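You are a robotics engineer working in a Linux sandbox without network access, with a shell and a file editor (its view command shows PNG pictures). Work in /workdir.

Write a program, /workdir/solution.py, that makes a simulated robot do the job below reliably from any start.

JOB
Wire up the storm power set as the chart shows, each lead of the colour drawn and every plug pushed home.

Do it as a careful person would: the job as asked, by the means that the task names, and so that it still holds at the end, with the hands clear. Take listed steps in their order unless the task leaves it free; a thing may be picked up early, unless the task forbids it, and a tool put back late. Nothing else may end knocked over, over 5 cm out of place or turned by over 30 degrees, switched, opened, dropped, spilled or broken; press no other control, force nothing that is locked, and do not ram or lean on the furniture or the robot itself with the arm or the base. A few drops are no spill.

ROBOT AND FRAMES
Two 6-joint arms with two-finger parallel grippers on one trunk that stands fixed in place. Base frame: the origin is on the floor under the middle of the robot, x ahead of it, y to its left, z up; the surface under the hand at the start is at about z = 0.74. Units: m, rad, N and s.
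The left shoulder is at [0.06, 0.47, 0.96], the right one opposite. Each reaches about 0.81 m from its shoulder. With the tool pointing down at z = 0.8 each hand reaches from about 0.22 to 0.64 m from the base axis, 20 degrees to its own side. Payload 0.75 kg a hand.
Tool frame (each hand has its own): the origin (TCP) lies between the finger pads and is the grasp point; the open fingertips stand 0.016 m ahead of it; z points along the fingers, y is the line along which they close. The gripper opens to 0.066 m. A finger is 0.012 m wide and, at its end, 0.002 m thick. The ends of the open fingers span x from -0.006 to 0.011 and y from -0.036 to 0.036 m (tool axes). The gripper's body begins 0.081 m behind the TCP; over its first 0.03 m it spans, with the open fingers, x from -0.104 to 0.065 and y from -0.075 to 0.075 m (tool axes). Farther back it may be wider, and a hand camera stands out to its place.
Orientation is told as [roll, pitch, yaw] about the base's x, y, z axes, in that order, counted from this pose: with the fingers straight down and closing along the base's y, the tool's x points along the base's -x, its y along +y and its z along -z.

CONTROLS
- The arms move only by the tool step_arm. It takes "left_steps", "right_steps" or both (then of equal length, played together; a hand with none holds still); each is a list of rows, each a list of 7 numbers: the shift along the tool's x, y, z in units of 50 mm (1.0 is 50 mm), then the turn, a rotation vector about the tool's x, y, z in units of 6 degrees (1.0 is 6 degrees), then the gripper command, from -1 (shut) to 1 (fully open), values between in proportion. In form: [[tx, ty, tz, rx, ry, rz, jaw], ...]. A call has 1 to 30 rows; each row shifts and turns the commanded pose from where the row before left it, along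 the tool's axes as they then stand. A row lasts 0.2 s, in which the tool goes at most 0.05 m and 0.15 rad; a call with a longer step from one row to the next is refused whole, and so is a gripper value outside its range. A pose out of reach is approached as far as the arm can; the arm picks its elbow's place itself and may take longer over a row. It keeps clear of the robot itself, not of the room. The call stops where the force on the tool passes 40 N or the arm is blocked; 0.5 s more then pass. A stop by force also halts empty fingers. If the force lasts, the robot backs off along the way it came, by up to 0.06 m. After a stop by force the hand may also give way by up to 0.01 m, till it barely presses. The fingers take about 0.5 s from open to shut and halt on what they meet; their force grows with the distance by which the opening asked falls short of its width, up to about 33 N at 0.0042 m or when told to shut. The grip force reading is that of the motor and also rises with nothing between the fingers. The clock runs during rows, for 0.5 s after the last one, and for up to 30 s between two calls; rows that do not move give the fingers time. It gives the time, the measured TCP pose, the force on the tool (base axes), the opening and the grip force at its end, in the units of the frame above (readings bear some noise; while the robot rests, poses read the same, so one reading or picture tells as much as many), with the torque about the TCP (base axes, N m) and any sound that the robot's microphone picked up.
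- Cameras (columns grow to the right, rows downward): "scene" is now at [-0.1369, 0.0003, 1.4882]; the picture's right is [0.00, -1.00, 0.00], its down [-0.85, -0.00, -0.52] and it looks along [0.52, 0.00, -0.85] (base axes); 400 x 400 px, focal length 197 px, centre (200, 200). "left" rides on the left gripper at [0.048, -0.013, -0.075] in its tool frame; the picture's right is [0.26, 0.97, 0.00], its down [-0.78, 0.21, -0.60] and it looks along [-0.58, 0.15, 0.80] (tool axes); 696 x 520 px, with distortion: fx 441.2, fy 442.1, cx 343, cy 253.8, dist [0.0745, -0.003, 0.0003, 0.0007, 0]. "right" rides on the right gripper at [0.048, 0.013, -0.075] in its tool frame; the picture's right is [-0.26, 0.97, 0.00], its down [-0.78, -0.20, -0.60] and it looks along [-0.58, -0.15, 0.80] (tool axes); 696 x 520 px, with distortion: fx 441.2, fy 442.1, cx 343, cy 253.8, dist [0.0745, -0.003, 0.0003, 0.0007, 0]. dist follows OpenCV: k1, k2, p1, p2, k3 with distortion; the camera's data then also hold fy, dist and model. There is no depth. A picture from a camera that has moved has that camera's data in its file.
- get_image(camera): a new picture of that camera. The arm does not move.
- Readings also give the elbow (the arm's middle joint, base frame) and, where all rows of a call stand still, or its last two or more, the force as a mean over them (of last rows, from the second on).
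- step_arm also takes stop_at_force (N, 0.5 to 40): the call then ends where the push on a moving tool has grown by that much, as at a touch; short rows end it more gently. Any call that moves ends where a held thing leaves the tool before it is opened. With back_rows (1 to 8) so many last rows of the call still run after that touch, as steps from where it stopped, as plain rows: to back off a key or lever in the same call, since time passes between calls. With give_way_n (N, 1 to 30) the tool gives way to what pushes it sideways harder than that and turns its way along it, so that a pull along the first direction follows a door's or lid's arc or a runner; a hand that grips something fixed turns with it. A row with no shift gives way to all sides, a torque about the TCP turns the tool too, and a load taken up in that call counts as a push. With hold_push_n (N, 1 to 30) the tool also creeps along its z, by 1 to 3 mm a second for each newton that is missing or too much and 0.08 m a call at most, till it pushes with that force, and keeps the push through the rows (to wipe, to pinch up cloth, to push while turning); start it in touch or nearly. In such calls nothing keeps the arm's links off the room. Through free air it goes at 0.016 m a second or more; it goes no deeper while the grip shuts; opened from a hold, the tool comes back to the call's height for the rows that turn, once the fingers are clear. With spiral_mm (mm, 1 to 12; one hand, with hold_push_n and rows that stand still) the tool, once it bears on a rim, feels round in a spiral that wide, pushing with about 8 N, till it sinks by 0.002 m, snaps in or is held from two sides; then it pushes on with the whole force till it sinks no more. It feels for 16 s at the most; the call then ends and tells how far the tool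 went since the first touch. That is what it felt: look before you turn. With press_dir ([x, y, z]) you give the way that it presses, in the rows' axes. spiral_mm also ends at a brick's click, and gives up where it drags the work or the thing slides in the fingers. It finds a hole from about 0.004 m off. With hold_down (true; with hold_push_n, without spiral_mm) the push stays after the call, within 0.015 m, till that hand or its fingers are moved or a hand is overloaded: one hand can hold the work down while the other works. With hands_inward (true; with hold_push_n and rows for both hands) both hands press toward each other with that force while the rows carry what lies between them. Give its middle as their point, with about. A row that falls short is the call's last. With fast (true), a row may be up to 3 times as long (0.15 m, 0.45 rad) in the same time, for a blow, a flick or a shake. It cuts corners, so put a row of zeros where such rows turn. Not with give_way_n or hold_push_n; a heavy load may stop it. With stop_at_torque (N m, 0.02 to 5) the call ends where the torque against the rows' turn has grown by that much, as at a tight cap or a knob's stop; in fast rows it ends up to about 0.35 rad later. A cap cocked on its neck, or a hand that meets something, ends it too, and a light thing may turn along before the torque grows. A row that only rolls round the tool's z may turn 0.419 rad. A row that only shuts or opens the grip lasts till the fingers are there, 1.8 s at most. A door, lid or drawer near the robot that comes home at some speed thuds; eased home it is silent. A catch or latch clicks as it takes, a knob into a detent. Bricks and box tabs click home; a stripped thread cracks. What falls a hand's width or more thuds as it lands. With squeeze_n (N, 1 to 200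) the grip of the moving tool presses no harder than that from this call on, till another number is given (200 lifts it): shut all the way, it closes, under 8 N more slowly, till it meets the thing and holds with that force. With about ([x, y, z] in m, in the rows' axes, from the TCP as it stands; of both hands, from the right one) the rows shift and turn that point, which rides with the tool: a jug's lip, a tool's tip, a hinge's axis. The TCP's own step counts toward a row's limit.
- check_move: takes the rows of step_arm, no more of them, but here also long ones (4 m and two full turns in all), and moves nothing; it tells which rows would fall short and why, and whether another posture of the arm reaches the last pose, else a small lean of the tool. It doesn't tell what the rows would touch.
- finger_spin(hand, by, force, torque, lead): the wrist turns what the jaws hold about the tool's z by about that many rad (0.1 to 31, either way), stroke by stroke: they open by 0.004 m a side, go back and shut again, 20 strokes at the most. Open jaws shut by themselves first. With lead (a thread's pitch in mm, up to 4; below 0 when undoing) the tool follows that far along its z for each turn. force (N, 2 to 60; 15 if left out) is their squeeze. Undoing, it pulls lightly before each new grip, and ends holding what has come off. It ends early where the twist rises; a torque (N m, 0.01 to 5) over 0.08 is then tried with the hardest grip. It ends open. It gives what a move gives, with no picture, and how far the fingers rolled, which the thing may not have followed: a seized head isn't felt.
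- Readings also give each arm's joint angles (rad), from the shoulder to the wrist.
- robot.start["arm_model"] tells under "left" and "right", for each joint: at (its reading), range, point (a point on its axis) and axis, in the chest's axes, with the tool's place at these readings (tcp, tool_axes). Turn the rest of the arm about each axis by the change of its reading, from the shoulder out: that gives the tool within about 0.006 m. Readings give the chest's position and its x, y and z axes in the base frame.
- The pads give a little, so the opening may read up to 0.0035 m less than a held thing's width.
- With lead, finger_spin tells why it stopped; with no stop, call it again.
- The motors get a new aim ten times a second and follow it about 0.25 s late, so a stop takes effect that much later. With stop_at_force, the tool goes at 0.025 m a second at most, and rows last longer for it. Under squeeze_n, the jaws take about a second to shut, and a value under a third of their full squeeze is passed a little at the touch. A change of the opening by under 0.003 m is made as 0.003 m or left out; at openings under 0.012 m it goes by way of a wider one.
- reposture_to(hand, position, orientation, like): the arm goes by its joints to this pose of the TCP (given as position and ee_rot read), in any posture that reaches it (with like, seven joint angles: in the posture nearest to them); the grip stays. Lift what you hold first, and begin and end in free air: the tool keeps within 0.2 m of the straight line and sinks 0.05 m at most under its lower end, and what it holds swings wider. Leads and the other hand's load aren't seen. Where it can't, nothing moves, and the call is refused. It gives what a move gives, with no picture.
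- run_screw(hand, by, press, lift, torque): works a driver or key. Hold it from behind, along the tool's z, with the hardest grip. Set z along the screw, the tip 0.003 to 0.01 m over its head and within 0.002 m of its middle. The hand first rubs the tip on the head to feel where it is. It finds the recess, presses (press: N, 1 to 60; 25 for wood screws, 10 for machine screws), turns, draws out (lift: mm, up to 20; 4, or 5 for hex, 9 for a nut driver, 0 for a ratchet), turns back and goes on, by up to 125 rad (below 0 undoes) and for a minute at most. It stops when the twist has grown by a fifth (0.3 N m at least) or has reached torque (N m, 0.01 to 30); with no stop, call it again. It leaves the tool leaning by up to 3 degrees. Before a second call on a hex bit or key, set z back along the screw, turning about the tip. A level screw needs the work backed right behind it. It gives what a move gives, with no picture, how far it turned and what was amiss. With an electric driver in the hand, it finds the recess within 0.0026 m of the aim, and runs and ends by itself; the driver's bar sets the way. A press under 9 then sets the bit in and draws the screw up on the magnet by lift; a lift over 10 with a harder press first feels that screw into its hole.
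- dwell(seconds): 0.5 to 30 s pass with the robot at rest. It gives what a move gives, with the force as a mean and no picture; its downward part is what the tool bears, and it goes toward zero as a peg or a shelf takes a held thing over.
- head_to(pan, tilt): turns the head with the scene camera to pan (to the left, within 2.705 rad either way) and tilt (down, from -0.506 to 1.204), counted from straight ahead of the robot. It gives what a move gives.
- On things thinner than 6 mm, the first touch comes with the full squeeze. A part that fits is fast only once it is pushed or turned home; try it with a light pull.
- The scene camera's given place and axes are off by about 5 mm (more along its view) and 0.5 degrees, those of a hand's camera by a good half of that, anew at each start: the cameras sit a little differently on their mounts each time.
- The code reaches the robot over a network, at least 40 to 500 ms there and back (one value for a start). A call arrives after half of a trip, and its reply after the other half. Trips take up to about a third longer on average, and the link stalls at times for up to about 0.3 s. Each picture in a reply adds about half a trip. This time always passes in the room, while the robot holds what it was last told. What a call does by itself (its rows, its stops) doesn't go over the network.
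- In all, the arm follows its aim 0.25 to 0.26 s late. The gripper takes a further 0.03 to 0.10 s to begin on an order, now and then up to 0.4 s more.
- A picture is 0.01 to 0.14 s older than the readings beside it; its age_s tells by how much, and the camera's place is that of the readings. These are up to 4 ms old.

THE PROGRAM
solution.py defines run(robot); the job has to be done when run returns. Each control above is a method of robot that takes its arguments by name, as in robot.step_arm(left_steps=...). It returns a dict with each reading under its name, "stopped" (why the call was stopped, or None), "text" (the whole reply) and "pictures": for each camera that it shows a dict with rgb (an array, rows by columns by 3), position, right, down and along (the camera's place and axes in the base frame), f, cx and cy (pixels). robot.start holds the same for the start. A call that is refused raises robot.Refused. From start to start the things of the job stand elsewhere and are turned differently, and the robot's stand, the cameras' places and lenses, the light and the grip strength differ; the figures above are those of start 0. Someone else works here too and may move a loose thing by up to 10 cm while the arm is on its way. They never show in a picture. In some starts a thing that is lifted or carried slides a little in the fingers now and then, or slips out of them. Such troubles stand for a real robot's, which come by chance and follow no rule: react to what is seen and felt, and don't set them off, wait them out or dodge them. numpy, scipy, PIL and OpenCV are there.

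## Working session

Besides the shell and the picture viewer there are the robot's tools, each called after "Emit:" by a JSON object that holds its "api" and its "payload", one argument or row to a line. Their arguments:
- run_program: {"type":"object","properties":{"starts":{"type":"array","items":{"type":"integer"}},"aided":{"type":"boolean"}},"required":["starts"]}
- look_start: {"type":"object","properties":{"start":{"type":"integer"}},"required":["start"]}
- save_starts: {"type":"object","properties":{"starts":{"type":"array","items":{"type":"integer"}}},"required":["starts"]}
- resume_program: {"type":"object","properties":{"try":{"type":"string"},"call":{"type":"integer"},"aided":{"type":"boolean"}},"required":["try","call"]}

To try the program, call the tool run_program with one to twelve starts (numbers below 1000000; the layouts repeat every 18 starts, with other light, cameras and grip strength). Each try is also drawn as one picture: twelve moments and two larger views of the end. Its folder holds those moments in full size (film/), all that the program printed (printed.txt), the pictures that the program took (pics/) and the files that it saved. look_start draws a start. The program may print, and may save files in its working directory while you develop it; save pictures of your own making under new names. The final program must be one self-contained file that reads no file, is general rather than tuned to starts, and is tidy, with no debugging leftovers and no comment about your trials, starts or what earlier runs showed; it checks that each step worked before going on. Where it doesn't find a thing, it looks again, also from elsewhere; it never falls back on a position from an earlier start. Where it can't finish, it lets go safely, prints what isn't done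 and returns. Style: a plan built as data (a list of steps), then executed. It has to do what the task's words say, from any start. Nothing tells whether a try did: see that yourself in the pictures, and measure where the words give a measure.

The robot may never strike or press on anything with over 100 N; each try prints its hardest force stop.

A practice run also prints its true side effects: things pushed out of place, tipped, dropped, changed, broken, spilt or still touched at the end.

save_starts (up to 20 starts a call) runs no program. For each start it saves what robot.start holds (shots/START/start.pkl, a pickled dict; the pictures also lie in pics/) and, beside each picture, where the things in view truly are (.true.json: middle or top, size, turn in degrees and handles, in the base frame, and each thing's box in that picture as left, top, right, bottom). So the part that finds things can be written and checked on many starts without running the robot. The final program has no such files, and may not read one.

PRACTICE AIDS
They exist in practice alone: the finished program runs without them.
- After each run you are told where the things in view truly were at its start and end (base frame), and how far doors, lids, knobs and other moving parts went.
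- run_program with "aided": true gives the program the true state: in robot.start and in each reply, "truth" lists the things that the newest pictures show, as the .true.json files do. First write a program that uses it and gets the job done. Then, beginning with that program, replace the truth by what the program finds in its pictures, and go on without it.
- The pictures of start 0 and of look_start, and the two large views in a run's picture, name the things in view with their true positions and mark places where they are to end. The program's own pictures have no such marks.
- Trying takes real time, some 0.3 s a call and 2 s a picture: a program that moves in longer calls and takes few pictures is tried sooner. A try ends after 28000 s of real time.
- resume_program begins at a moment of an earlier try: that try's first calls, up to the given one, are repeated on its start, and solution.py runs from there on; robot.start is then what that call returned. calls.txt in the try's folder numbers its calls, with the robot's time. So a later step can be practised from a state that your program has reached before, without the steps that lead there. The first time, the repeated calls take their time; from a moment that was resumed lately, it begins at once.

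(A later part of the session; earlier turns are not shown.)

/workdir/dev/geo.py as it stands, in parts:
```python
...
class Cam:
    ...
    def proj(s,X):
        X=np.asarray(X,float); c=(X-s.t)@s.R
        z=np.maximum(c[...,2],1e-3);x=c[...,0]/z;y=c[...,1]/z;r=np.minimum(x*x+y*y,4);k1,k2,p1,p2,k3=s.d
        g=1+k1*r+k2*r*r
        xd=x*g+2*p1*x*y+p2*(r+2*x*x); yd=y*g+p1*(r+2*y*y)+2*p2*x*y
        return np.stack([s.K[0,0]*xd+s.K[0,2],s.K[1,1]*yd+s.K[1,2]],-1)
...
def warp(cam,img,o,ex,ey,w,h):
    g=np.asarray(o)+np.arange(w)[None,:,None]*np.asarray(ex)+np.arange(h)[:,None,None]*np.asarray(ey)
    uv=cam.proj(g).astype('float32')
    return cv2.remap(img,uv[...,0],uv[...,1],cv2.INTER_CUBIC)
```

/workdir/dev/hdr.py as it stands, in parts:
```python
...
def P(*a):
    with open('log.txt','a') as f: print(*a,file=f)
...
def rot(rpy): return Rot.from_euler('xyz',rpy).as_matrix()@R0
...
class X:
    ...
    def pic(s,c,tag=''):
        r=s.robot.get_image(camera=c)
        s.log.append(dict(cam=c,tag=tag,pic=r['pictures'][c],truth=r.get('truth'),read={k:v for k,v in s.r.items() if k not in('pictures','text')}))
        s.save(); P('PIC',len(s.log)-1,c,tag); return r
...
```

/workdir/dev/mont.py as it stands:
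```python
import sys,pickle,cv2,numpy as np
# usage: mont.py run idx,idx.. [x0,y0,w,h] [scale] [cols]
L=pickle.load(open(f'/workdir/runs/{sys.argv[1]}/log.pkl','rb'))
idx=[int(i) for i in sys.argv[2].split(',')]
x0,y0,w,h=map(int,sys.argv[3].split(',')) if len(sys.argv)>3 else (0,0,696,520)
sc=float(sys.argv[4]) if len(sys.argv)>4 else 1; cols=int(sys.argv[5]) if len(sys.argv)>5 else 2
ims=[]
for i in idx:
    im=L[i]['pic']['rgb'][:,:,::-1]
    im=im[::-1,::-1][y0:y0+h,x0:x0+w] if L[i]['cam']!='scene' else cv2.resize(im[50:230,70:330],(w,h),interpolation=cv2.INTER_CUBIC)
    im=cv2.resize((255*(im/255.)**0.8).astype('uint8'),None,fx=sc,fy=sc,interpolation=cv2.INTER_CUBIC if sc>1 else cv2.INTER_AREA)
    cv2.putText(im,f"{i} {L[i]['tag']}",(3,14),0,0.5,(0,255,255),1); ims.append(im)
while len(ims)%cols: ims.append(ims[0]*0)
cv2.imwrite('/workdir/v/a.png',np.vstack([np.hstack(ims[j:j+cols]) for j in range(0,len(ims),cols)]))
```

View /workdir/v/a.png

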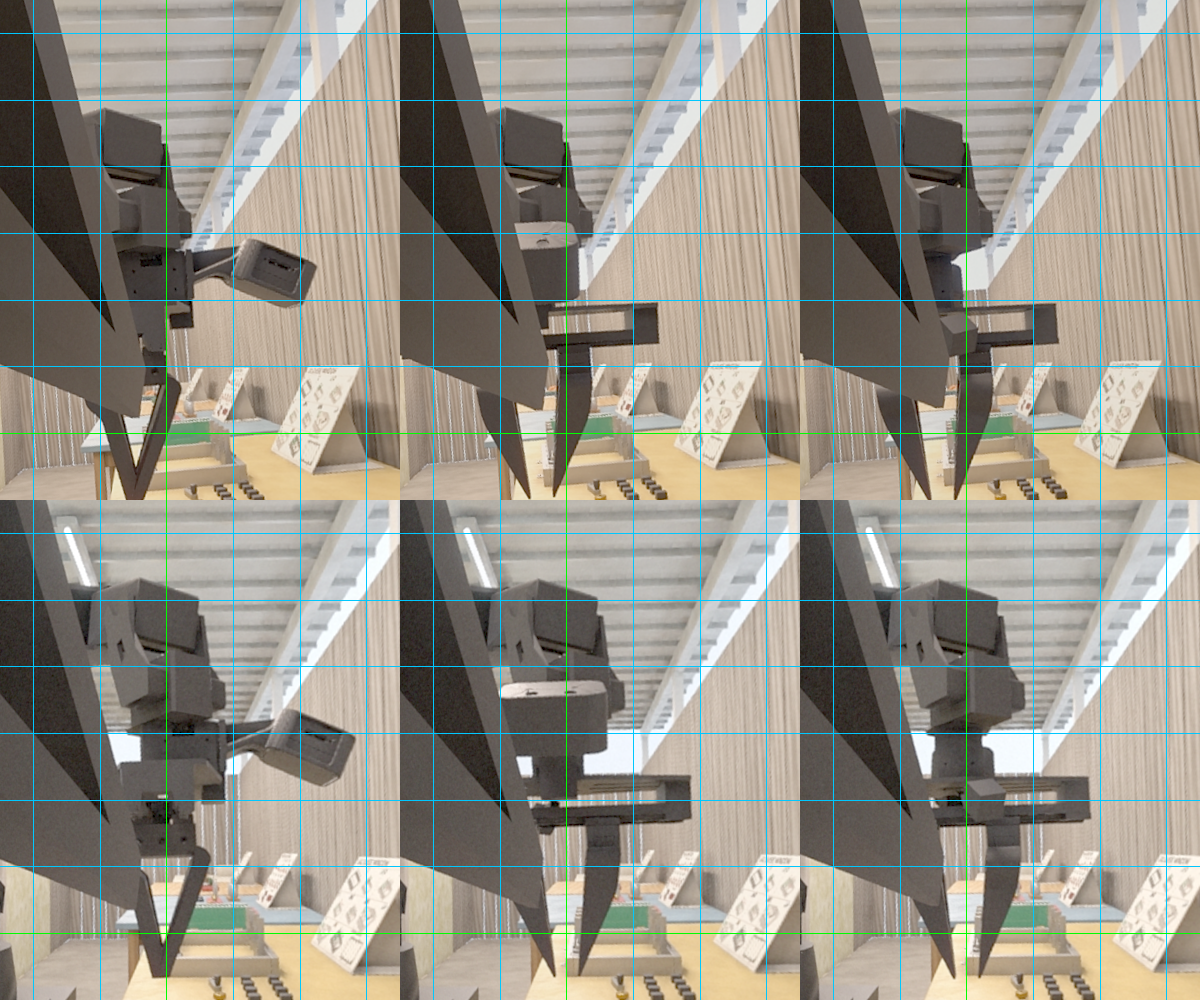

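```bash
cd /workdir
sed -n 12,18p runs/004_start0/calls.txt; cat dev/hdr.py > solution.py; cat >> solution.py <<'EOF'
def run(robot):
    x=X(robot); h='left'; x.jaw[h]=-1
    def tr():
        t=x.pic(h)['truth']; P([(a['centre'],a['yaw'],a['tilt']) for a in t if a['name']=='black plug'])
    def call(**kw):
        r=robot.step_arm(**kw); x.r=r
        P(r[h+'_position'],r[h+'_ee_rot'],'F',r[h+'_contact_force'],r[h+'_wrist_torque'],'w',r[h+'_grip_width'],'t',r['clock'],r['stopped'],{k:v for k,v in r.items() if k not in x.keys and not k.startswith('stopped')})
    R=x.st[h][1]; d=R.T@[1,0,0]
    tr()
    call(left_steps=[list(R.T@[0.0,-0.003,-0.002]/0.05)+[0,0,0,-1]]+[list(d*0.005/0.05)+[0,0,0,-1]]*5,stop_at_force=5)
    tr()
    call(left_steps=[[0,0,0,0,0,0,-1]]*3,hold_push_n=20,spiral_mm=6,press_dir=list(d))
    tr()
    call(left_steps=[[0,0,0,0,0,0,-1]]*10,hold_push_n=28,press_dir=list(d))
    tr()
    call(left_steps=[[0,0,0,0,0,0,-0.3]]*3)
    tr()
    call(left_steps=[[0,0,-0.3,0,0,0,-0.3]]*3)
    tr()
    call(left_steps=[[0,0,0,0,0,0,1]]*3)
    tr()
EOF
```

```text
12 13.4 s get_image
13 17.1 s step_arm
14 17.3 s get_image
15 18.4 s step_arm
16 18.6 s get_image
17 21.9 s step_arm
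18 22.0 s get_image
```

Emit:
{"api": "resume_program", "payload": {
  "try": "runs/004_start0",
  "call": 15,
  "aided": true
}}

```text
start 0: the program ran to its end; ended at 32 s after 13 calls; force stops 1, the hardest at 40 N; side effects: none; picture: runs/005_start0/film.png
truly, at the start (base frame, m): red lead middle [0.294, 0.379, 0.742]; red plug middle [0.364, 0.257, 0.746], turned -160.0 degrees; red plug middle [0.319, 0.241, 0.746], turned -160.0 degrees; green lead middle [0.433, -0.106, 0.746]; green plug middle [0.434, 0.009, 0.746], turned -13.0 degrees; green plug middle [0.481, -0.002, 0.746], turned -13.0 degrees; black lead middle [0.476, 0.289, 0.742]; black plug middle [0.473, 0.145, 0.746], turned 159.0 degrees; black plug middle [0.428, 0.163, 0.746], turned 159.0 degrees; red lead middle [0.52, -0.404, 0.742]; red plug middle [0.479, -0.285, 0.746], turned 30.0 degrees; red plug middle [0.521, -0.26, 0.746], turned 30.0 degrees; white lead middle [0.4, -0.034, 0.742]; white plug middle [0.463, -0.133, 0.746], turned -159.0 degrees; white plug middle [0.418, -0.15, 0.746], turned -160.0 degrees; black lead middle [0.352, -0.366, 0.742]
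truly, at the end (base frame, m): red lead middle [0.294, 0.378, 0.742]; red plug middle [0.361, 0.256, 0.746], turned -165.0 degrees; red plug middle [0.319, 0.241, 0.746], turned -160.0 degrees; green lead middle [0.433, -0.106, 0.746]; green plug middle [0.481, -0.002, 0.746], turned -13.0 degrees; black lead middle [0.386, 0.109, 0.742]; black plug middle [0.522, 0.12, 0.746], turned -123.0 degrees; black plug middle [0.517, 0.047, 0.746], turned -101.0 degrees; red lead middle [0.52, -0.404, 0.742]; red plug middle [0.479, -0.285, 0.746], turned 30.0 degrees; red plug middle [0.521, -0.26, 0.746], turned 30.0 degrees; white lead middle [0.4, -0.034, 0.742]; white plug middle [0.463, -0.133, 0.746], turned -159.0 degrees; white plug middle [0.418, -0.15, 0.746], turned -160.0 degrees; black lead middle [0.352, -0.366, 0.742]; black plug middle [0.35, -0.225, 0.746], turned 11.0 degrees
```

```bash
cd /workdir; cat runs/005_start0/log.txt;  python3 dev/mont.py 005_start0 0,1,2,3,4,5,6 220,100,280,300 1.2 4
```

```text
PIC 0 left 
[([0.522, 0.12, 0.746], -123.0, 90), ([0.503, 0.058, 0.782], -90.0, 90)]
[0.5094, 0.0491, 0.7844] [0.005, -0.354, -0.004] F [6.2, -6.8, -1.4] [0.08, 0.11, 0.05] w 0.0119 t 20.7 stopped in row 6 (left hand): the force on the tool changed by as much as was asked; the commanded pose now lies on the row's line, as far along as the tool got {}
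PIC 1 left 
[([0.522, 0.12, 0.746], -123.0, 90), ([0.517, 0.055, 0.771], -90.0, 89)]
[0.5117, 0.0463, 0.7842] [0.002, -0.314, -0.017] F [-25.9, 14.4, -1.5] [-0.06, 0.15, 0.07] w 0.0119 t 25.0 None {'the left tool went since the first touch': [0.0006, 0.0013, -0.0071]}
PIC 2 left 
[([0.522, 0.12, 0.746], -123.0, 90), ([0.518, 0.051, 0.772], -91.0, 87)]
[0.5118, 0.0418, 0.7818] [0.005, -0.295, -0.019] F [5.2, -6.2, -1.3] [0.03, 0.07, -0.02] w 0.0119 t 26.5 stopped in row 4 (left hand): the force on the tool passed its limit at 40 N (the readings are from after the stop); the commanded pose is now the measured one {'stops so far': '1, the hardest at 40 N'}
PIC 3 left 
[([0.522, 0.12, 0.746], -123.0, 90), ([0.518, 0.047, 0.769], -90.0, 86)]
[0.51, 0.0436, 0.7777] [0.012, -0.289, -0.023] F [-3.6, 3.0, -1.0] [-0.11, -0.1, -0.01] w 0.0229 t 28.2 None {'stops so far': '1, the hardest at 40 N'}
PIC 4 left 
[([0.522, 0.12, 0.746], -123.0, 90), ([0.517, 0.047, 0.746], -101.0, 90)]
[0.4995, 0.0455, 0.811] [0.014, -0.288, -0.023] F [8.6, -9.7, -2.5] [-0.13, -0.08, -0.04] w 0.0229 t 29.7 None {'stops so far': '1, the hardest at 40 N'}
PIC 5 left 
[([0.522, 0.12, 0.746], -123.0, 90), ([0.517, 0.047, 0.746], -101.0, 90)]
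[0.4983, 0.0463, 0.8108] [0.019, -0.285, -0.023] F [6.3, -5.9, -2.7] [-0.12, -0.08, -0.02] w 0.066 t 31.3 None {'stops so far': '1, the hardest at 40 N'}
PIC 6 left 
[([0.522, 0.12, 0.746], -123.0, 90), ([0.517, 0.047, 0.746], -101.0, 90)]
```

View /workdir/v/a.png

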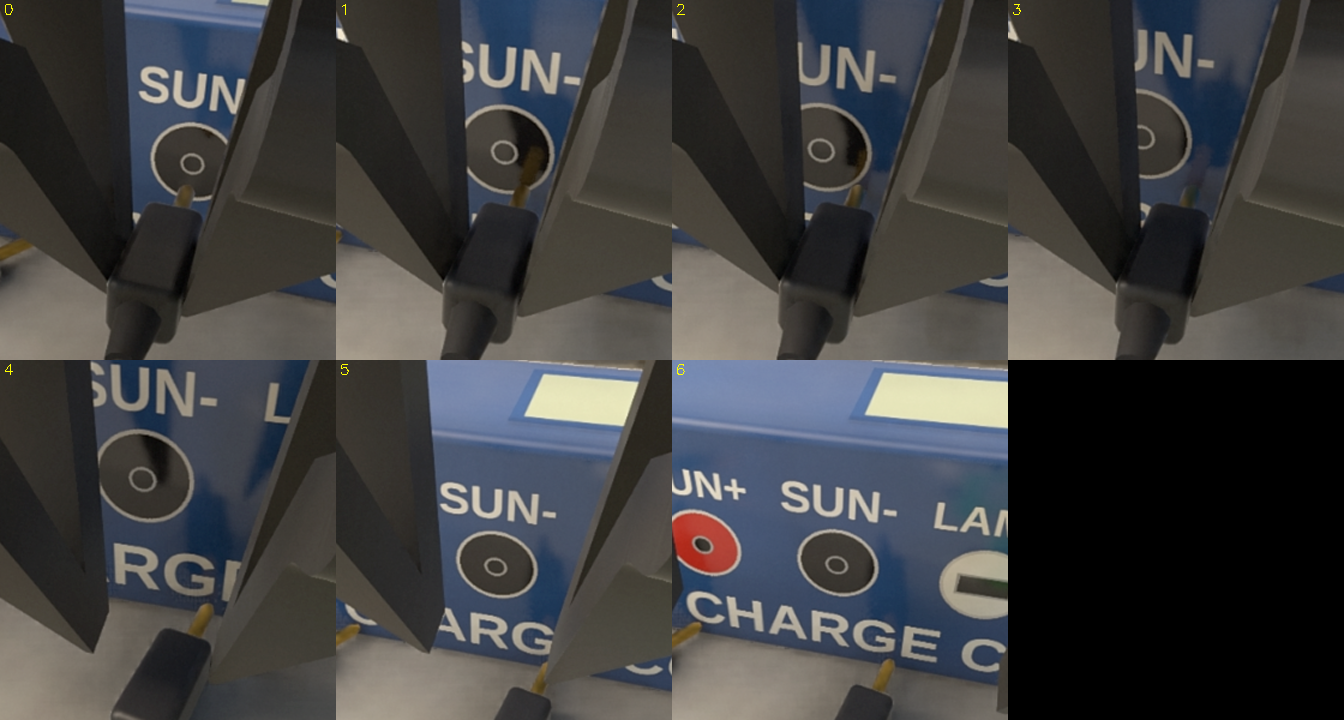

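```bash
cd /workdir; cat dev/hdr.py > solution.py; cat >> solution.py <<'EOF'
def run(robot):
    x=X(robot); D=[]
    rng=np.random.default_rng(1)
    def rec(tag,r): D.append(dict(tag=tag,cmd={h:(x.st[h][0].copy(),x.st[h][1].copy()) for h in x.st},r={k:v for k,v in r.items() if k not in('pictures','text')}))
    rec('start',robot.start)
    base={'left':(np.array([0.40,0.16,0.83]),[0,-0.35,0]),'right':(np.array([0.42,-0.40,0.83]),[0,-0.3,0])}
    for h in ('right','left'):
        r=robot.reposture_to(hand=h,position=list(base[h][0]+[0,0,0.05]),orientation=base[h][1]); P(r['text'])
        x.st[h]=(base[h][0]+[0,0,0.05],rot(base[h][1])); rec('rep',r)
    def go(d,w=(0,0,0),tag='',**kw):
        r=x.go(**{h:(base[h][0]+d,Rot.from_rotvec(w).as_matrix()@rot(base[h][1])) for h in base},**kw); rec(tag,r)
    go(np.zeros(3),hold=2)
    for ax in range(3):
        for v in (2,4,6,9,12,10,8,6,3,0,-4,0):
            go(np.eye(3)[ax]*v*0.001,tag=f'ax{ax}',hold=0)
    for i in range(24):
        go(rng.normal(size=3)*0.012,rng.normal(size=3)*0.04,'rnd',hold=0 if i%2 else 3)
        if i%6==1:
            for k in range(2): rec('dwell',robot.dwell(seconds=0.5+k))
    pickle.dump(D,open('D.pkl','wb'))
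EOF
```

```text
(no output)
```

Emit:
{"api": "run_program", "payload": {
  "starts": [0,20,40]
}}

```text
start 0: the program ran to its end; ended at 78 s after 71 calls; force stops 0; side effects: none; picture: runs/006_start0/film.png
truly, at the start (base frame, m): red lead middle [0.294, 0.379, 0.742]; red plug middle [0.364, 0.257, 0.746], turned -160.0 degrees; red plug middle [0.319, 0.241, 0.746], turned -160.0 degrees; green lead middle [0.433, -0.106, 0.746]; green plug middle [0.434, 0.009, 0.746], turned -13.0 degrees; green plug middle [0.481, -0.002, 0.746], turned -13.0 degrees; black lead middle [0.476, 0.289, 0.742]; black plug middle [0.473, 0.145, 0.746], turned 159.0 degrees; black plug middle [0.428, 0.163, 0.746], turned 159.0 degrees; red lead middle [0.52, -0.404, 0.742]; red plug middle [0.479, -0.285, 0.746], turned 30.0 degrees; red plug middle [0.521, -0.26, 0.746], turned 30.0 degrees; white lead middle [0.4, -0.034, 0.742]; white plug middle [0.463, -0.133, 0.746], turned -159.0 degrees; white plug middle [0.418, -0.15, 0.746], turned -160.0 degrees; black lead middle [0.352, -0.366, 0.742]
truly, at the end (base frame, m): red lead middle [0.294, 0.379, 0.742]; red plug middle [0.364, 0.257, 0.746], turned -160.0 degrees; red plug middle [0.319, 0.241, 0.746], turned -160.0 degrees; green lead middle [0.433, -0.106, 0.746]; green plug middle [0.434, 0.009, 0.746], turned -13.0 degrees; green plug middle [0.481, -0.002, 0.746], turned -13.0 degrees; black lead middle [0.476, 0.289, 0.742]; black plug middle [0.473, 0.145, 0.746], turned 159.0 degrees; black plug middle [0.428, 0.163, 0.746], turned 159.0 degrees; red lead middle [0.52, -0.404, 0.742]; red plug middle [0.479, -0.285, 0.746], turned 30.0 degrees; red plug middle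 [0.521, -0.26, 0.746], turned 30.0 degrees; white lead middle [0.4, -0.034, 0.742]; white plug middle [0.418, -0.15, 0.746], turned -160.0 degrees; black lead middle [0.352, -0.366, 0.742]; wiring chart middle [0.835, 0.077, 0.918], turned -88.0 degrees

start 20: the program ran to its end; ended at 80 s after 71 calls; force stops 0; side effects: none; picture: runs/006_start20/film.png
truly, at the start (base frame, m): red lead middle [0.328, 0.359, 0.743]; red plug middle [0.356, 0.221, 0.746], turned -176.0 degrees; red plug middle [0.307, 0.221, 0.746], turned -180.0 degrees; green lead middle [0.319, -0.009, 0.742]; green plug middle [0.331, 0.107, 0.746], turned -18.0 degrees; green plug middle [0.377, 0.093, 0.746], turned -18.0 degrees; black lead middle [0.37, 0.348, 0.743]; black plug middle [0.448, 0.243, 0.746], turned -166.0 degrees; black plug middle [0.414, 0.207, 0.746], turned -152.0 degrees; red lead middle [0.491, -0.241, 0.742]; red plug middle [0.441, -0.111, 0.746], turned 11.0 degrees; red plug middle [0.488, -0.101, 0.746], turned 11.0 degrees; white lead middle [0.511, 0.125, 0.742]; white plug middle [0.493, 0.006, 0.746], turned 142.0 degrees; white plug middle [0.455, 0.036, 0.746], turned 142.0 degrees; black lead middle [0.328, -0.282, 0.742]
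truly, at the end (base frame, m): red lead middle [0.328, 0.359, 0.743]; red plug middle [0.356, 0.221, 0.746], turned -176.0 degrees; red plug middle [0.307, 0.221, 0.746], turned -180.0 degrees; green lead middle [0.319, -0.009, 0.742]; green plug middle [0.331, 0.107, 0.746], turned -18.0 degrees; green plug middle [0.377, 0.093, 0.746], turned -18.0 degrees; black lead middle [0.37, 0.348, 0.743]; black plug middle [0.448, 0.243, 0.746], turned -166.0 degrees; black plug middle [0.414, 0.207, 0.746], turned -152.0 degrees; red lead middle [0.491, -0.241, 0.742]; white lead middle [0.511, 0.125, 0.742]; white plug middle [0.455, 0.036, 0.746], turned 142.0 degrees; black lead middle [0.328, -0.282, 0.742]; black plug middle [0.336, -0.142, 0.746], turned -13.0 degrees; black plug middle [0.383, -0.153, 0.746], turned -13.0 degrees; wiring chart middle [0.781, 0.039, 0.918], turned -96.0 degrees

start 40: the program ran to its end; ended at 72 s after 71 calls; force stops 0; side effects: none; picture: runs/006_start40/film.png
truly, at the start (base frame, m): red lead middle [0.31, 0.305, 0.742]; red plug middle [0.336, 0.167, 0.746], turned -179.0 degrees; red plug middle [0.288, 0.167, 0.746], turned -179.0 degrees; green lead middle [0.367, -0.073, 0.742]; green plug middle [0.334, 0.039, 0.746], turned 5.0 degrees; green plug middle [0.382, 0.043, 0.746], turned 5.0 degrees; black lead middle [0.485, 0.255, 0.742]; black plug middle [0.497, 0.116, 0.746], turned 175.0 degrees; black plug middle [0.449, 0.12, 0.746], turned 175.0 degrees; red lead middle [0.438, -0.387, 0.742]; red plug middle [0.405, -0.251, 0.746], turned 4.0 degrees; red plug middle [0.453, -0.248, 0.746], turned 4.0 degrees; white lead middle [0.429, -0.01, 0.742]; white plug middle [0.459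, -0.121, 0.746], turned -173.0 degrees; white plug middle [0.411, -0.127, 0.746], turned -173.0 degrees; black lead middle [0.309, -0.407, 0.742]
truly, at the end (base frame, m): red lead middle [0.31, 0.305, 0.742]; red plug middle [0.336, 0.167, 0.746], turned -179.0 degrees; red plug middle [0.288, 0.167, 0.746], turned -179.0 degrees; green lead middle [0.367, -0.073, 0.742]; green plug middle [0.334, 0.039, 0.746], turned 5.0 degrees; green plug middle [0.382, 0.043, 0.746], turned 5.0 degrees; black lead middle [0.485, 0.255, 0.742]; black plug middle [0.497, 0.116, 0.746], turned 175.0 degrees; black plug middle [0.449, 0.12, 0.746], turned 175.0 degrees; red lead middle [0.438, -0.387, 0.742]; white lead middle [0.429, -0.01, 0.742]; white plug middle [0.459, -0.121, 0.746], turned -173.0 degrees; white plug middle [0.411, -0.127, 0.746], turned -173.0 degrees; black lead middle [0.309, -0.407, 0.742]; black plug middle [0.303, -0.267, 0.746], turned -7.0 degrees; black plug middle [0.35, -0.273, 0.746], turned -7.0 degrees
```

```bash
cd /workdir/dev; cat > kin.py <<'EOF'
from geo import *
R0=np.diag([-1.,1,-1])
def rot(rpy): return Rot.from_euler('xyz',rpy).as_matrix()@R0
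IDX=[0,1,3,4,5,6]
def rv(w): return cv2.Rodrigues(np.asarray(w,float))[0]
def lg(R): return Rot.from_matrix(R).as_rotvec()
class Arm:
    def __init__(s,start,h):
        m=start['arm_model'][h]; C=np.array(start['chest axes']).T; o=np.array(start['chest position'])
        s.at=np.array(m['at'])[IDX]; s.rng=np.array(m['range'])[IDX]
        s.pt=np.array(m['point'])[IDX]@C.T+o; s.ax=np.array(m['axis'])[IDX]@C.T; s.ax/=np.linalg.norm(s.ax,axis=1)[:,None]
        s.p=C@m['tcp']+o; u,_,v=np.linalg.svd(C@np.array(m['tool_axes']).T); s.R=u@v
    def fk(s,q):
        R=np.eye(3);t=np.zeros(3);P=[];A=[]
        for p,a,d in zip(s.pt,s.ax,q-s.at):
            P.append(R@p+t);A.append(R@a);Q=rv(a*d);t=t+R@(p-Q@p);R=R@Q
        p=R@s.p+t;P=np.array(P);A=np.array(A)
        return p,R@s.R,np.vstack([np.cross(A,p-P).T,A.T])
    def ik(s,p,R,q):
        q=np.array(q,float)
        for i in range(30):
            p0,Q,J=s.fk(q);e=np.r_[p-p0,lg(R@Q.T)]
            if np.abs(e).max()<1e-7:break
            q+=np.linalg.solve(J.T@J+1e-6*np.eye(6),J.T@e).clip(-.3,.3)
        return q
def start_of(n): return pickle.load(open(f'/workdir/shots/{n}/start.pkl','rb'))
EOF
cat > t3.py <<'EOF'
from kin import *
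np.set_printoptions(precision=1,suppress=True,linewidth=170)
for st in (0,20,40):
  D=pickle.load(open(f'../runs/006_start{st}/D.pkl','rb'))
  for h in ('left','right'):
    a=Arm(D[0]['r'],h); X=[];T=[];E=[];Q=[];C=[]
    for d in D[3:]:
        r=d['r'];q=np.array(r[h+'_joint angles'])[IDX]; p,R,J=a.fk(q)
        qm=a.ik(np.array(r[h+'_position']),rot(r[h+'_ee_rot']),q); qc=a.ik(*d['cmd'][h],q)
        tau=J.T@np.r_[r[h+'_contact_force'],r[h+'_wrist_torque']]
        X.append(qc-qm);T.append(tau);E.append(np.r_[p-r[h+'_position'],lg(R@rot(r[h+'_ee_rot']).T)]);Q.append(qm);C.append(qc)
    X,T,E,Q,C=map(np.array,(X,T,E,Q,C))
    print(st,h,'fk err',E.mean(0)*1000,E.std(0)*1000)
    print('   dq min',X.min(0)*1000,'max',X.max(0)*1000)
    fits=[np.polyfit(X[:,j],T[:,j],1) for j in range(6)]
    print('   K',np.array([f[0] for f in fits]),'b',[round(float(f[1]),2) for f in fits],'res',[round(float(np.std(np.polyval(f,X[:,j])-T[:,j])),3) for j,f in enumerate(fits)])
    if st==0 and h=='left':
        for i in list(range(13,50)): print(D[3+i]['tag'],(C[i]-C[i-1])*1000,'|',(Q[i]-Q[i-1])*1000,'|',X[i]*1000)
EOF
python3 t3.py
```

```text
0 left fk err [ 0.2  0.1 -0.1  0.1  0.3  0.2] [0.3 0.3 0.3 1.1 0.9 1.1]
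   dq min [ -6.2 -48.  -28.9 -11.6  -7.7 -17.4] max [ 7.   4.3  6.3  9.9 14.8 13. ]
   K [ -24.8  -16.5 -157.7    7.    46.6    0.9] b [0.02, -0.08, -1.06, 0.02, -0.13, 0.0] res [0.305, 0.652, 0.584, 0.134, 0.717, 0.023]
ax1 [-3.2 -3.8  6.7 -0.7 -3.7 -1.7] | [-3.7 -0.1  0.8 -1.8 -3.4  0.9] | [ -4.3 -29.5  -0.9   2.2  -3.   -5.9]
ax1 [-3.2 -3.8  6.7 -0.7 -3.7 -1.7] | [-5.1 -0.8  1.9  0.3 -2.6 -4.8] | [ -2.4 -32.5   3.8   1.2  -4.1  -2.8]
ax1 [-3.3 -3.8  6.7 -0.7 -3.7 -1.8] | [-3.3  0.3  5.8  0.7 -3.8 -3.2] | [ -2.4 -36.5   4.7  -0.3  -3.9  -1.4]
ax1 [-4.9 -5.6  9.9 -1.  -5.5 -2.7] | [-4.4 -0.  10.6  0.9 -3.9 -2.3] | [ -2.9 -42.1   4.   -2.2  -5.4  -1.8]
ax1 [-5.  -5.6  9.8 -1.  -5.4 -2.8] | [-4.4 -6.7 10.   0.4 -6.1 -3.7] | [ -3.5 -40.9   3.9  -3.6  -4.7  -0.9]
ax1 [ 3.3  3.7 -6.5  0.7  3.6  1.9] | [ 0.  -0.5  1.3 -0.4 -0.8  0.6] | [ -0.2 -36.8  -4.   -2.5  -0.4   0.4]
ax1 [ 3.3  3.7 -6.6  0.7  3.6  1.8] | [ 0.3 -0.1 -0.8  0.4  0.9 -0.2] | [  2.8 -33.   -9.8  -2.2   2.4   2.4]
ax1 [ 3.3  3.8 -6.6  0.7  3.6  1.8] | [ 4.1 -0.2 -2.6 -1.5  2.1  4.3] | [  2.  -29.  -13.8  -0.    3.9  -0.1]
ax1 [  4.9   5.7 -10.    1.1   5.5   2.6] | [ 4.7  0.4 -7.  -0.3  4.1  2.1] | [  2.2 -23.7 -16.8   1.4   5.3   0.4]
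ax1 [  4.8   5.7 -10.1   1.1   5.5   2.6] | [ 4.5 -1.2 -8.8 -0.3  7.   2. ] | [  2.5 -16.8 -18.1   2.7   3.8   0.9]
ax1 [  6.3   7.7 -13.6   1.5   7.4   3.3] | [  4.8   0.1 -11.2   1.8   3.5   1.4] | [  4.   -9.2 -20.5   2.5   7.8   2.8]
ax1 [-6.3 -7.7 13.6 -1.5 -7.4 -3.3] | [ 0.6 -0.9 -2.7 -0.3  1.4  1.8] | [ -2.9 -16.   -4.2   1.3  -1.1  -2.3]
ax2 [-0.  -4.1 -1.3  2.6  5.  -3.4] | [-0.5  0.  -0.2  3.   0.8 -2.8] | [ -2.4 -20.2  -5.3   0.9   3.   -2.8]
ax2 [-0.  -4.1 -1.3  2.6  5.  -3.4] | [ 0.  -0.1  0.   1.6  2.7 -1.2] | [ -2.5 -24.2  -6.6   1.9   5.3  -5. ]
ax2 [-0.  -4.1 -1.4  2.5  5.  -3.3] | [-0.4  0.4 -0.2  2.3  3.4 -5.9] | [ -2.1 -28.7  -7.8   2.1   6.9  -2.4]
ax2 [-0.  -6.1 -2.1  3.7  7.5 -4.9] | [-0.2  0.1 -1.3  3.3  9.3 -4.1] | [ -1.9 -34.8  -8.6   2.5   5.2  -3.2]
ax2 [-0.  -6.  -2.2  3.7  7.6 -4.9] | [ 0.1 -0.1 -0.6  2.7  9.1 -2.3] | [ -2.  -40.7 -10.2   3.5   3.7  -5.8]
ax2 [ 0.   4.   1.5 -2.4 -5.1  3.2] | [ 0.7 -0.6  0.4 -2.7 -0.4  2.7] | [ -2.7 -36.   -9.1   3.8  -1.   -5.3]
ax2 [ 0.   4.   1.5 -2.5 -5.   3.3] | [-1.3 -0.5  0.6  1.5 -4.9 -3.2] | [ -1.4 -31.5  -8.3  -0.1  -1.2   1.2]
ax2 [ 0.   4.   1.4 -2.5 -5.   3.3] | [ 0.2 -0.4 -0.1 -1.5 -1.8  2.2] | [ -1.6 -27.1  -6.8  -1.2  -4.3   2.3]
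ax2 [ 0.   6.1  2.  -3.8 -7.5  5. ] | [-0.1  0.4 -1.1 -4.3 -9.3  6.9] | [ -1.5 -21.4  -3.6  -0.7  -2.6   0.4]
ax2 [ 0.   6.2  1.9 -3.9 -7.4  5.1] | [-0.3  0.  -1.  -0.7 -4.7  0.9] | [ -1.1 -15.2  -0.7  -3.9  -5.3   4.6]
ax2 [ 0.   8.3  2.4 -5.3 -9.9  6.9] | [ 0.5 -0.3  1.1 -6.1 -9.6  9.3] | [-1.6 -6.6  0.6 -3.1 -5.6  2.2]
ax2 [-0.  -8.3 -2.4  5.3  9.9 -6.9] | [ 0.7  0.1  0.7 -1.8  1.3  2.3] | [ -2.3 -15.1  -2.4   4.    2.9  -6.9]
rnd [-50.4 -28.5  23.9  98.1 -31.6 -90.5] | [ -49.7   -1.4   17.9  108.3  -25.5 -101. ] | [ -3.  -42.1   3.6  -6.1  -3.2   3.5]
rnd [  56.5    2.7    2.4 -109.4   50.6  121.6] | [  46.5    0.9    4.1 -106.7   37.   120.8] | [  7.  -40.2   1.9  -8.9  10.4   4.3]
dwell [-0. -0.  0. -0. -0.  0.] | [ 1.8 -0.6  0.9 -5.2  2.3  2.9] | [  5.3 -39.6   0.9  -3.7   8.1   1.3]
dwell [ 0.  0. -0.  0.  0. -0.] | [ 1.1 -1.6  1.6 -1.3  2.2  2.1] | [  4.2 -38.   -0.6  -2.3   5.9  -0.7]
rnd [ 18.6  34.6 -17.2 -11.6  -9.8  -4.7] | [ 20.8   1.2  -4.5 -14.8   1.1  -2.6] | [  1.9  -4.7 -13.4   0.9  -5.   -2.8]
rnd [-19.9  -8.2 -24.6  97.9  30.9 -40.5] | [-13.9  -1.6 -22.8  97.8  21.5 -41. ] | [ -4.  -11.3 -15.2   1.    4.4  -2.3]
rnd [ 84.7  -6.6  32.8 -79.  -31.3 118.3] | [ 75.3   3.   16.3 -71.7 -23.2 108.8] | [  5.4 -20.8   1.3  -6.3  -3.7   7.2]
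rnd [ -95.9  125.6 -218.9   18.7  153.3 -146.5] | [ -87.7  100.5 -188.7   10.8  134.8 -130.8] | [ -2.8   4.3 -28.9   1.6  14.8  -8.4]
rnd [  63.4 -104.7  181.9  -92.3 -161.4  126.5] | [  57.8  -57.7  152.   -84.1 -139.5  116.1] | [  2.8 -42.7   1.   -6.5  -7.1   2. ]
rnd [-39.2   6.9 -14.4  83.7  13.9 -95.7] | [-32.2  -2.6   3.   73.1   1.5 -91.7] | [ -4.2 -33.2 -16.5   4.1   5.3  -2. ]
dwell [-0. -0.  0. -0. -0. -0.] | [-1.5 -0.7 -1.1  4.9  0.8 -3.8] | [ -2.7 -32.5 -15.4  -0.8   4.5   1.8]
dwell [-0.  0. -0.  0.  0. -0.] | [ 0.5 -0.2 -2.2 -1.9  1.8  2.3] | [ -3.1 -32.3 -13.2   1.1   2.7  -0.5]
rnd [ -70.7  -45.5   51.7   80.   -43.2 -114.6] | [-67.7 -40.1  42.8  71.2 -41.9 -99.5] | [ -6.2 -37.7  -4.4   9.9   1.4 -15.6]
0 right fk err [ 0.   0.   0.  -0.1  0.1  0.1] [0.3 0.2 0.3 0.8 1.2 1.1]
   dq min [-10.6 -33.8 -21.7 -19.2 -11.7 -27. ] max [10.7  2.9  6.3 22.2 13.  26.3]
   K [ -41.1  -14.8 -162.8    0.2   59.9    1.5] b [-0.0, 0.04, -0.77, -0.0, 0.15, -0.0] res [0.201, 0.497, 0.445, 0.054, 0.475, 0.023]
20 left fk err [-0.1 -0.2 -0.3  0.1  0.1 -0.3] [0.3 0.3 0.3 0.9 0.8 1.1]
   dq min [ -5.8 -42.9 -24.9 -15.9  -7.2 -14.2] max [ 8.9  0.5  6.4  9.1 14.4 14.8]
   K [ -13.3  -16.9 -157.2    4.3   59.6    0.8] b [0.02, -0.18, -0.9, -0.0, -0.16, 0.0] res [0.303, 0.581, 0.572, 0.122, 0.618, 0.025]
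20 right fk err [-0.1 -0.1 -0.2 -0.2  0.2  0.1] [0.3 0.2 0.3 0.7 1.  1.1]
   dq min [ -9.2 -38.  -19.3 -25.3 -12.7 -28.5] max [ 8.5  2.7 10.1 21.5 12.4 27.8]
   K [ -34.6  -17.9 -153.5    2.2   45.9    0.1] b [-0.05, -0.02, -0.65, -0.0, 0.06, 0.0] res [0.233, 0.458, 0.589, 0.057, 0.523, 0.028]
40 left fk err [-0.1 -0.1 -0.1 -0.1  0.3 -0.1] [0.2 0.3 0.3 1.1 0.8 1.1]
   dq min [ -5.1 -45.7 -19.2 -15.4 -10.3 -14. ] max [ 5.9 -0.   9.  10.  10.2 13.8]
   K [ -25.3  -23.6 -149.5    4.8   49.3    1.5] b [-0.0, -0.31, -0.58, 0.01, -0.04, -0.0] res [0.319, 0.595, 0.511, 0.106, 0.586, 0.032]
40 right fk err [-0.2 -0.2 -0.  -0.  -0.  -0.4] [0.3 0.3 0.3 0.8 1.2 1.1]
   dq min [ -7.5 -42.7 -14.3 -20.9 -10.2 -21.1] max [ 7.6  6.1  9.6 16.1  9.9 24.7]
   K [ -24.1  -20.9 -153.4   -0.4   55.4    0.9] b [0.01, -0.13, -0.57, 0.0, 0.08, -0.0] res [0.207, 0.421, 0.626, 0.057, 0.455, 0.022]
```

```bash
cd /workdir
cd dev; cat > disc.py <<'EOF'
import sys; sys.path.insert(0,'/workdir/dev')
from kin import *
from scipy.special import ndtr
from scipy.optimize import least_squares
COL=dict(red=(200,40,35),black=(35,35,35),white=(215,215,210),green=(55,150,65))
FACE=dict(solar=(160,162,158),lamp=(195,150,20),ctl=(40,65,115),fan=(205,200,195),bat=(45,45,48))
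H=0.038
SOCK=[('solar',0.41,'red','b'),('solar',0.37,'black','b'),('lamp',0.22,'white','r'),
 ('ctl',0.10,'red','b'),('ctl',0.06,'black','b'),('ctl',0.02,'white','u'),('ctl',-0.02,'green','r'),('ctl',-0.06,'red','b'),('ctl',-0.10,'black','b'),
 ('fan',-0.22,'green','r'),('bat',-0.37,'red','b'),('bat',-0.41,'black','b')]
def sample(img,uv):
    sh=uv.shape[:-1]; u=uv.reshape(-1,2).astype('float32'); n=len(u); m=-n%1024
    u=np.vstack([u,np.zeros((m,2),'float32')]).reshape(-1,1024,2)
    return cv2.remap(img,u,None,cv2.INTER_LINEAR,borderMode=cv2.BORDER_CONSTANT).reshape((-1,)+img.shape[2:])[:n].reshape(sh+img.shape[2:])
def regions(q,kind,s):
    r=np.hypot(q[...,0],q[...,1])
    if kind=='u': h=np.maximum(abs(q[...,0])-0.0068,abs(q[...,1])-0.003)
    else: h=r-(0.0025 if kind=='b' else 0.00325)
    a,b,c,d=ndtr(h/s),ndtr((h-0.0005)/s),ndtr((r-0.0105)/s),ndtr((r-0.0115)/s)
    return np.stack([1-a,b-c,a-b+c-d,d],-1)
def find(cam,img,c,col,face,kind,rng=0.03):
    px=0.0007; n=int(rng/px); m=19
    top=warp(cam,img,c+[0,(n+m)*px,(n+m)*px],[0,-px,0],[0,0,-px],2*(n+m)+1,2*(n+m)+1)
    g=np.stack(np.meshgrid(*[np.arange(-m,m+1)*px]*2),-1)
    T=np.sqrt(regions(g,kind,0.0006)@np.array([(15,15,15),COL[col],(215,215,210),FACE[face]])).astype('float32')
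    top=np.sqrt(cv2.GaussianBlur(np.maximum(top,0),(0,0),0.7))
    sc=cv2.matchTemplate(top,T,cv2.TM_CCOEFF_NORMED); _,b,_,(i,j)=cv2.minMaxLoc(sc)
    return c+[0,(n-i)*px,(n-j)*px],b
def fitdisc(cam,img,c,kind):
    u=cam.proj(c); w=int(0.018*441/np.linalg.norm(c-cam.t)*1.3); x0,y0=np.maximum(u.astype(int)-w,0); v=img[y0:y0+2*w,x0:x0+2*w]
    if min(v.shape[:2])<10: return None
    d=cam.ray(np.stack(np.meshgrid(np.arange(v.shape[1])+x0,np.arange(v.shape[0])+y0),-1))
    def coords(p,d):
        Q=rv([0,p[3],p[4]]); t=(cam.t-c-p[:3])@Q; dd=d@Q
        return t[1:]-dd[...,1:]*(t[0]/dd[...,:1])
    p=np.zeros(6); eps=np.array([2e-5]*3+[1e-3]*2+[.02]); pr=np.array([.02]*3+[.1]*2+[.3])
    for sig in (2.5,1.2,0,0):
        r=np.linalg.norm(coords(p,d),axis=-1); m=r<(0.015 if sig>2 else 0.013)
        if m.sum()<150: return None
        gm=np.maximum(np.hypot(*np.gradient(r))[m],1e-5); vv=(cv2.GaussianBlur(v,(0,0),sig) if sig else v)[m]; dm=d[m]; W=np.ones(len(dm))
        B_=lambda p: regions(coords(p,dm),kind,gm*np.hypot(sig,0.7*np.exp(p[5])))
        for it in range(4):
            B=B_(p); Bw=B*W[:,None]; G=np.linalg.solve(Bw.T@B+1e-3*np.eye(4),Bw.T); co=G@vv; e=vv-B@co
            Jm=np.stack([(B_(p+eps[k]*np.eye(6)[k])-B)@co/eps[k] for k in range(6)],-1).reshape(len(B),-1)
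            Jm=(Jm-B@(G@Jm)).reshape(-1,3,6)
            en=np.linalg.norm(e,axis=1); W=1/(1+(en/25)**2)
            Jw=(Jm*W[:,None,None]).reshape(-1,6)/20**2
            A=Jw.T@Jm.reshape(-1,6)+np.diag(1/pr**2)
            p+=np.linalg.solve(A,Jw.T@e.ravel()-p/pr**2)
    return p,co,np.sqrt(np.mean(e**2)),1-np.sum(e**2)/np.sum((vv-vv.mean(0))**2),np.linalg.inv(A)[:5,:5]
def measure(L,X0,Y0,st):
    out=[]
    for i,l in enumerate(L):
        if l['cam']=='scene': continue
        cam=Cam(l['pic']); img=l['pic']['rgb'].astype('float32')
        for k,(dev,y,col,kind) in enumerate(SOCK):
            c=np.array([X0,Y0+y,0.74+H]); u=cam.proj(c)
            if not(20<u[0]<676 and 20<u[1]<500) or np.linalg.norm(c-cam.t)>0.4 or (c-cam.t)@cam.R[:,2]<0.03: continue
            c,sc=find(cam,img,c,col,dev,kind,0.035)
            if sc<0.7: continue
            f=fitdisc(cam,img,c,kind)
            if f is None: continue
            p,co,rms,r2,C=f
            if r2>0.9:
                cc=c+p[:3]; n=rv([0,p[3],p[4]])[:,0]
                out.append(dict(st=st,i=i,k=k,h=l['cam'],c=cc,n=n,p=p,co=co,rms=rms,r2=r2,C=C,sc=sc,cam=(cam.R,cam.t),read=l['read']))
    return out
if __name__=='__main__':
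  out=[]
  for st,(X0,Y0) in {0:(0.546,0.0),6:(0.50,-0.145),13:(0.51,-0.10)}.items():
    o=measure(pickle.load(open(f'../runs/003_start{st}/log.pkl','rb')),X0,Y0,st); out+=o; print(st,len(o))
    if st==0:
      for a in o: print(a['i'],a['h'][0],a['k'],round(a['sc'],2),round(a['r2'],3),a['c'].round(4),np.degrees(a['p'][3:5]).round(1),(np.sqrt(np.diag(a['C']))*1000).round(1))
  pickle.dump(out,open('discs.pkl','wb'))
EOF
export OPENBLAS_NUM_THREADS=1; time python3 disc.py
```

```text
0 34
1 l 0 0.97 0.975 [0.5464 0.3964 0.7863] [-0.9  0.5] [1.1 0.3 1.  6.3 6.3]
1 l 1 0.97 0.974 [0.5484 0.3572 0.7864] [-1.1  0.8] [0.8 0.1 0.7 4.6 4.4]
2 r 10 0.93 0.933 [ 0.548  -0.358   0.7869] [-0.8  5.6] [0.5 0.  0.5 3.8 3.7]
2 r 11 0.83 0.936 [ 0.5506 -0.397   0.7905] [-0.5  5.9] [0.5 0.1 0.4 3.6 3.4]
3 l 2 0.97 0.969 [0.5464 0.2036 0.7814] [-0.8  0.8] [1.8 0.1 1.7 7.4 7.2]
4 r 9 0.96 0.985 [ 0.5455 -0.203   0.7945] [-0.9  5.6] [1.4 0.  1.3 6.8 6.7]
5 r 6 0.89 0.936 [ 0.5479 -0.0076  0.7893] [-2.2  5. ] [0.5 0.1 0.5 4.1 3.7]
5 r 7 0.93 0.942 [ 0.5511 -0.0471  0.7912] [-2.2  5. ] [0.5 0.  0.5 3.9 3.7]
5 r 8 0.8 0.961 [ 0.5537 -0.0866  0.7935] [-2.4  5. ] [0.5 0.1 0.4 3.4 3.3]
6 l 3 0.97 0.95 [0.5434 0.0862 0.778 ] [-0.4  0.6] [0.7 0.2 0.7 4.8 4.5]
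6 l 4 0.96 0.974 [0.5443 0.0464 0.779 ] [0.3 0.2] [0.5 0.  0.5 4.2 4. ]
6 l 5 0.96 0.962 [0.545  0.0065 0.7802] [-0.1  0.3] [0.7 0.1 0.6 4.2 3.8]
6 l 6 0.94 0.953 [ 0.5433 -0.0328  0.7838] [-1.1  0.6] [0.6 0.2 0.6 4.5 4.3]
7 l 0 0.98 0.972 [0.5436 0.4004 0.7836] [-1.7  1.1] [0.3 0.1 0.2 3.6 3.5]
7 l 1 0.98 0.985 [0.5458 0.3615 0.7841] [-0.8  0.8] [0.2 0.  0.1 2.9 2.9]
8 r 10 0.95 0.964 [ 0.5448 -0.352   0.7836] [0.1 6.7] [0.2 0.  0.1 2.3 2.3]
8 r 11 0.84 0.954 [ 0.5479 -0.391   0.7868] [-0.4  6.9] [0.2 0.  0.1 1.9 1.9]
9 l 2 0.99 0.977 [0.5412 0.2074 0.7834] [-1.1  0.8] [0.7 0.1 0.4 5.8 5.7]
10 r 9 0.97 0.987 [ 0.5424 -0.2001  0.788 ] [-0.6  6.4] [0.5 0.  0.3 5.4 5.4]
11 r 6 0.92 0.953 [ 0.5417 -0.0068  0.7857] [-1.5  5.7] [0.2 0.  0.1 2.6 2.5]
11 r 7 0.97 0.969 [ 0.5456 -0.0463  0.7876] [-1.6  5.8] [0.2 0.  0.1 2.7 2.6]
11 r 8 0.87 0.947 [ 0.5493 -0.0857  0.7896] [-1.8  5.9] [0.2 0.  0.1 2.3 2.2]
12 l 3 0.98 0.978 [0.5434 0.0911 0.7777] [-0.1  0.3] [0.2 0.1 0.1 2.6 2.6]
12 l 4 0.97 0.977 [0.5439 0.0513 0.7792] [0.  0.3] [0.2 0.  0.1 2.5 2.4]
12 l 5 0.98 0.976 [0.5444 0.0116 0.7807] [-0.3  0.6] [0.3 0.  0.2 3.1 2.9]
13 l 1 0.98 0.978 [0.5437 0.3603 0.7829] [-0.4  0. ] [0.1 0.  0.1 2.3 2.3]
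14 r 10 0.92 0.955 [ 0.5439 -0.3521  0.7831] [0.3 6.9] [0.1 0.  0.1 1.9 1.8]
14 r 11 0.84 0.951 [ 0.5475 -0.391   0.7863] [-0.4  6.9] [0.1 0.  0.  1.4 1.4]
15 l 2 0.97 0.968 [0.5412 0.2078 0.7811] [-0.9  0.3] [0.3 0.  0.2 4.2 4.1]
16 r 9 0.97 0.98 [ 0.5411 -0.2014  0.7857] [-0.5  6.4] [0.2 0.  0.1 4.3 4.3]
17 r 7 0.95 0.957 [ 0.5435 -0.0474  0.7865] [-1.2  5.9] [0.1 0.  0.1 2.3 2.3]
17 r 8 0.84 0.905 [ 0.5471 -0.0868  0.789 ] [-1.5  6.2] [0.1 0.  0.  1.8 1.8]
18 l 4 0.93 0.962 [0.5433 0.0523 0.7791] [ 0.4 -0.1] [0.1 0.  0.1 1.9 1.8]
18 l 5 0.97 0.971 [0.543  0.0127 0.7809] [0.1 0.3] [0.1 0.  0.1 2.6 2.4]
6 29
13 24
real	0m20.492s
user	0m17.594s
sys	0m0.635s
```

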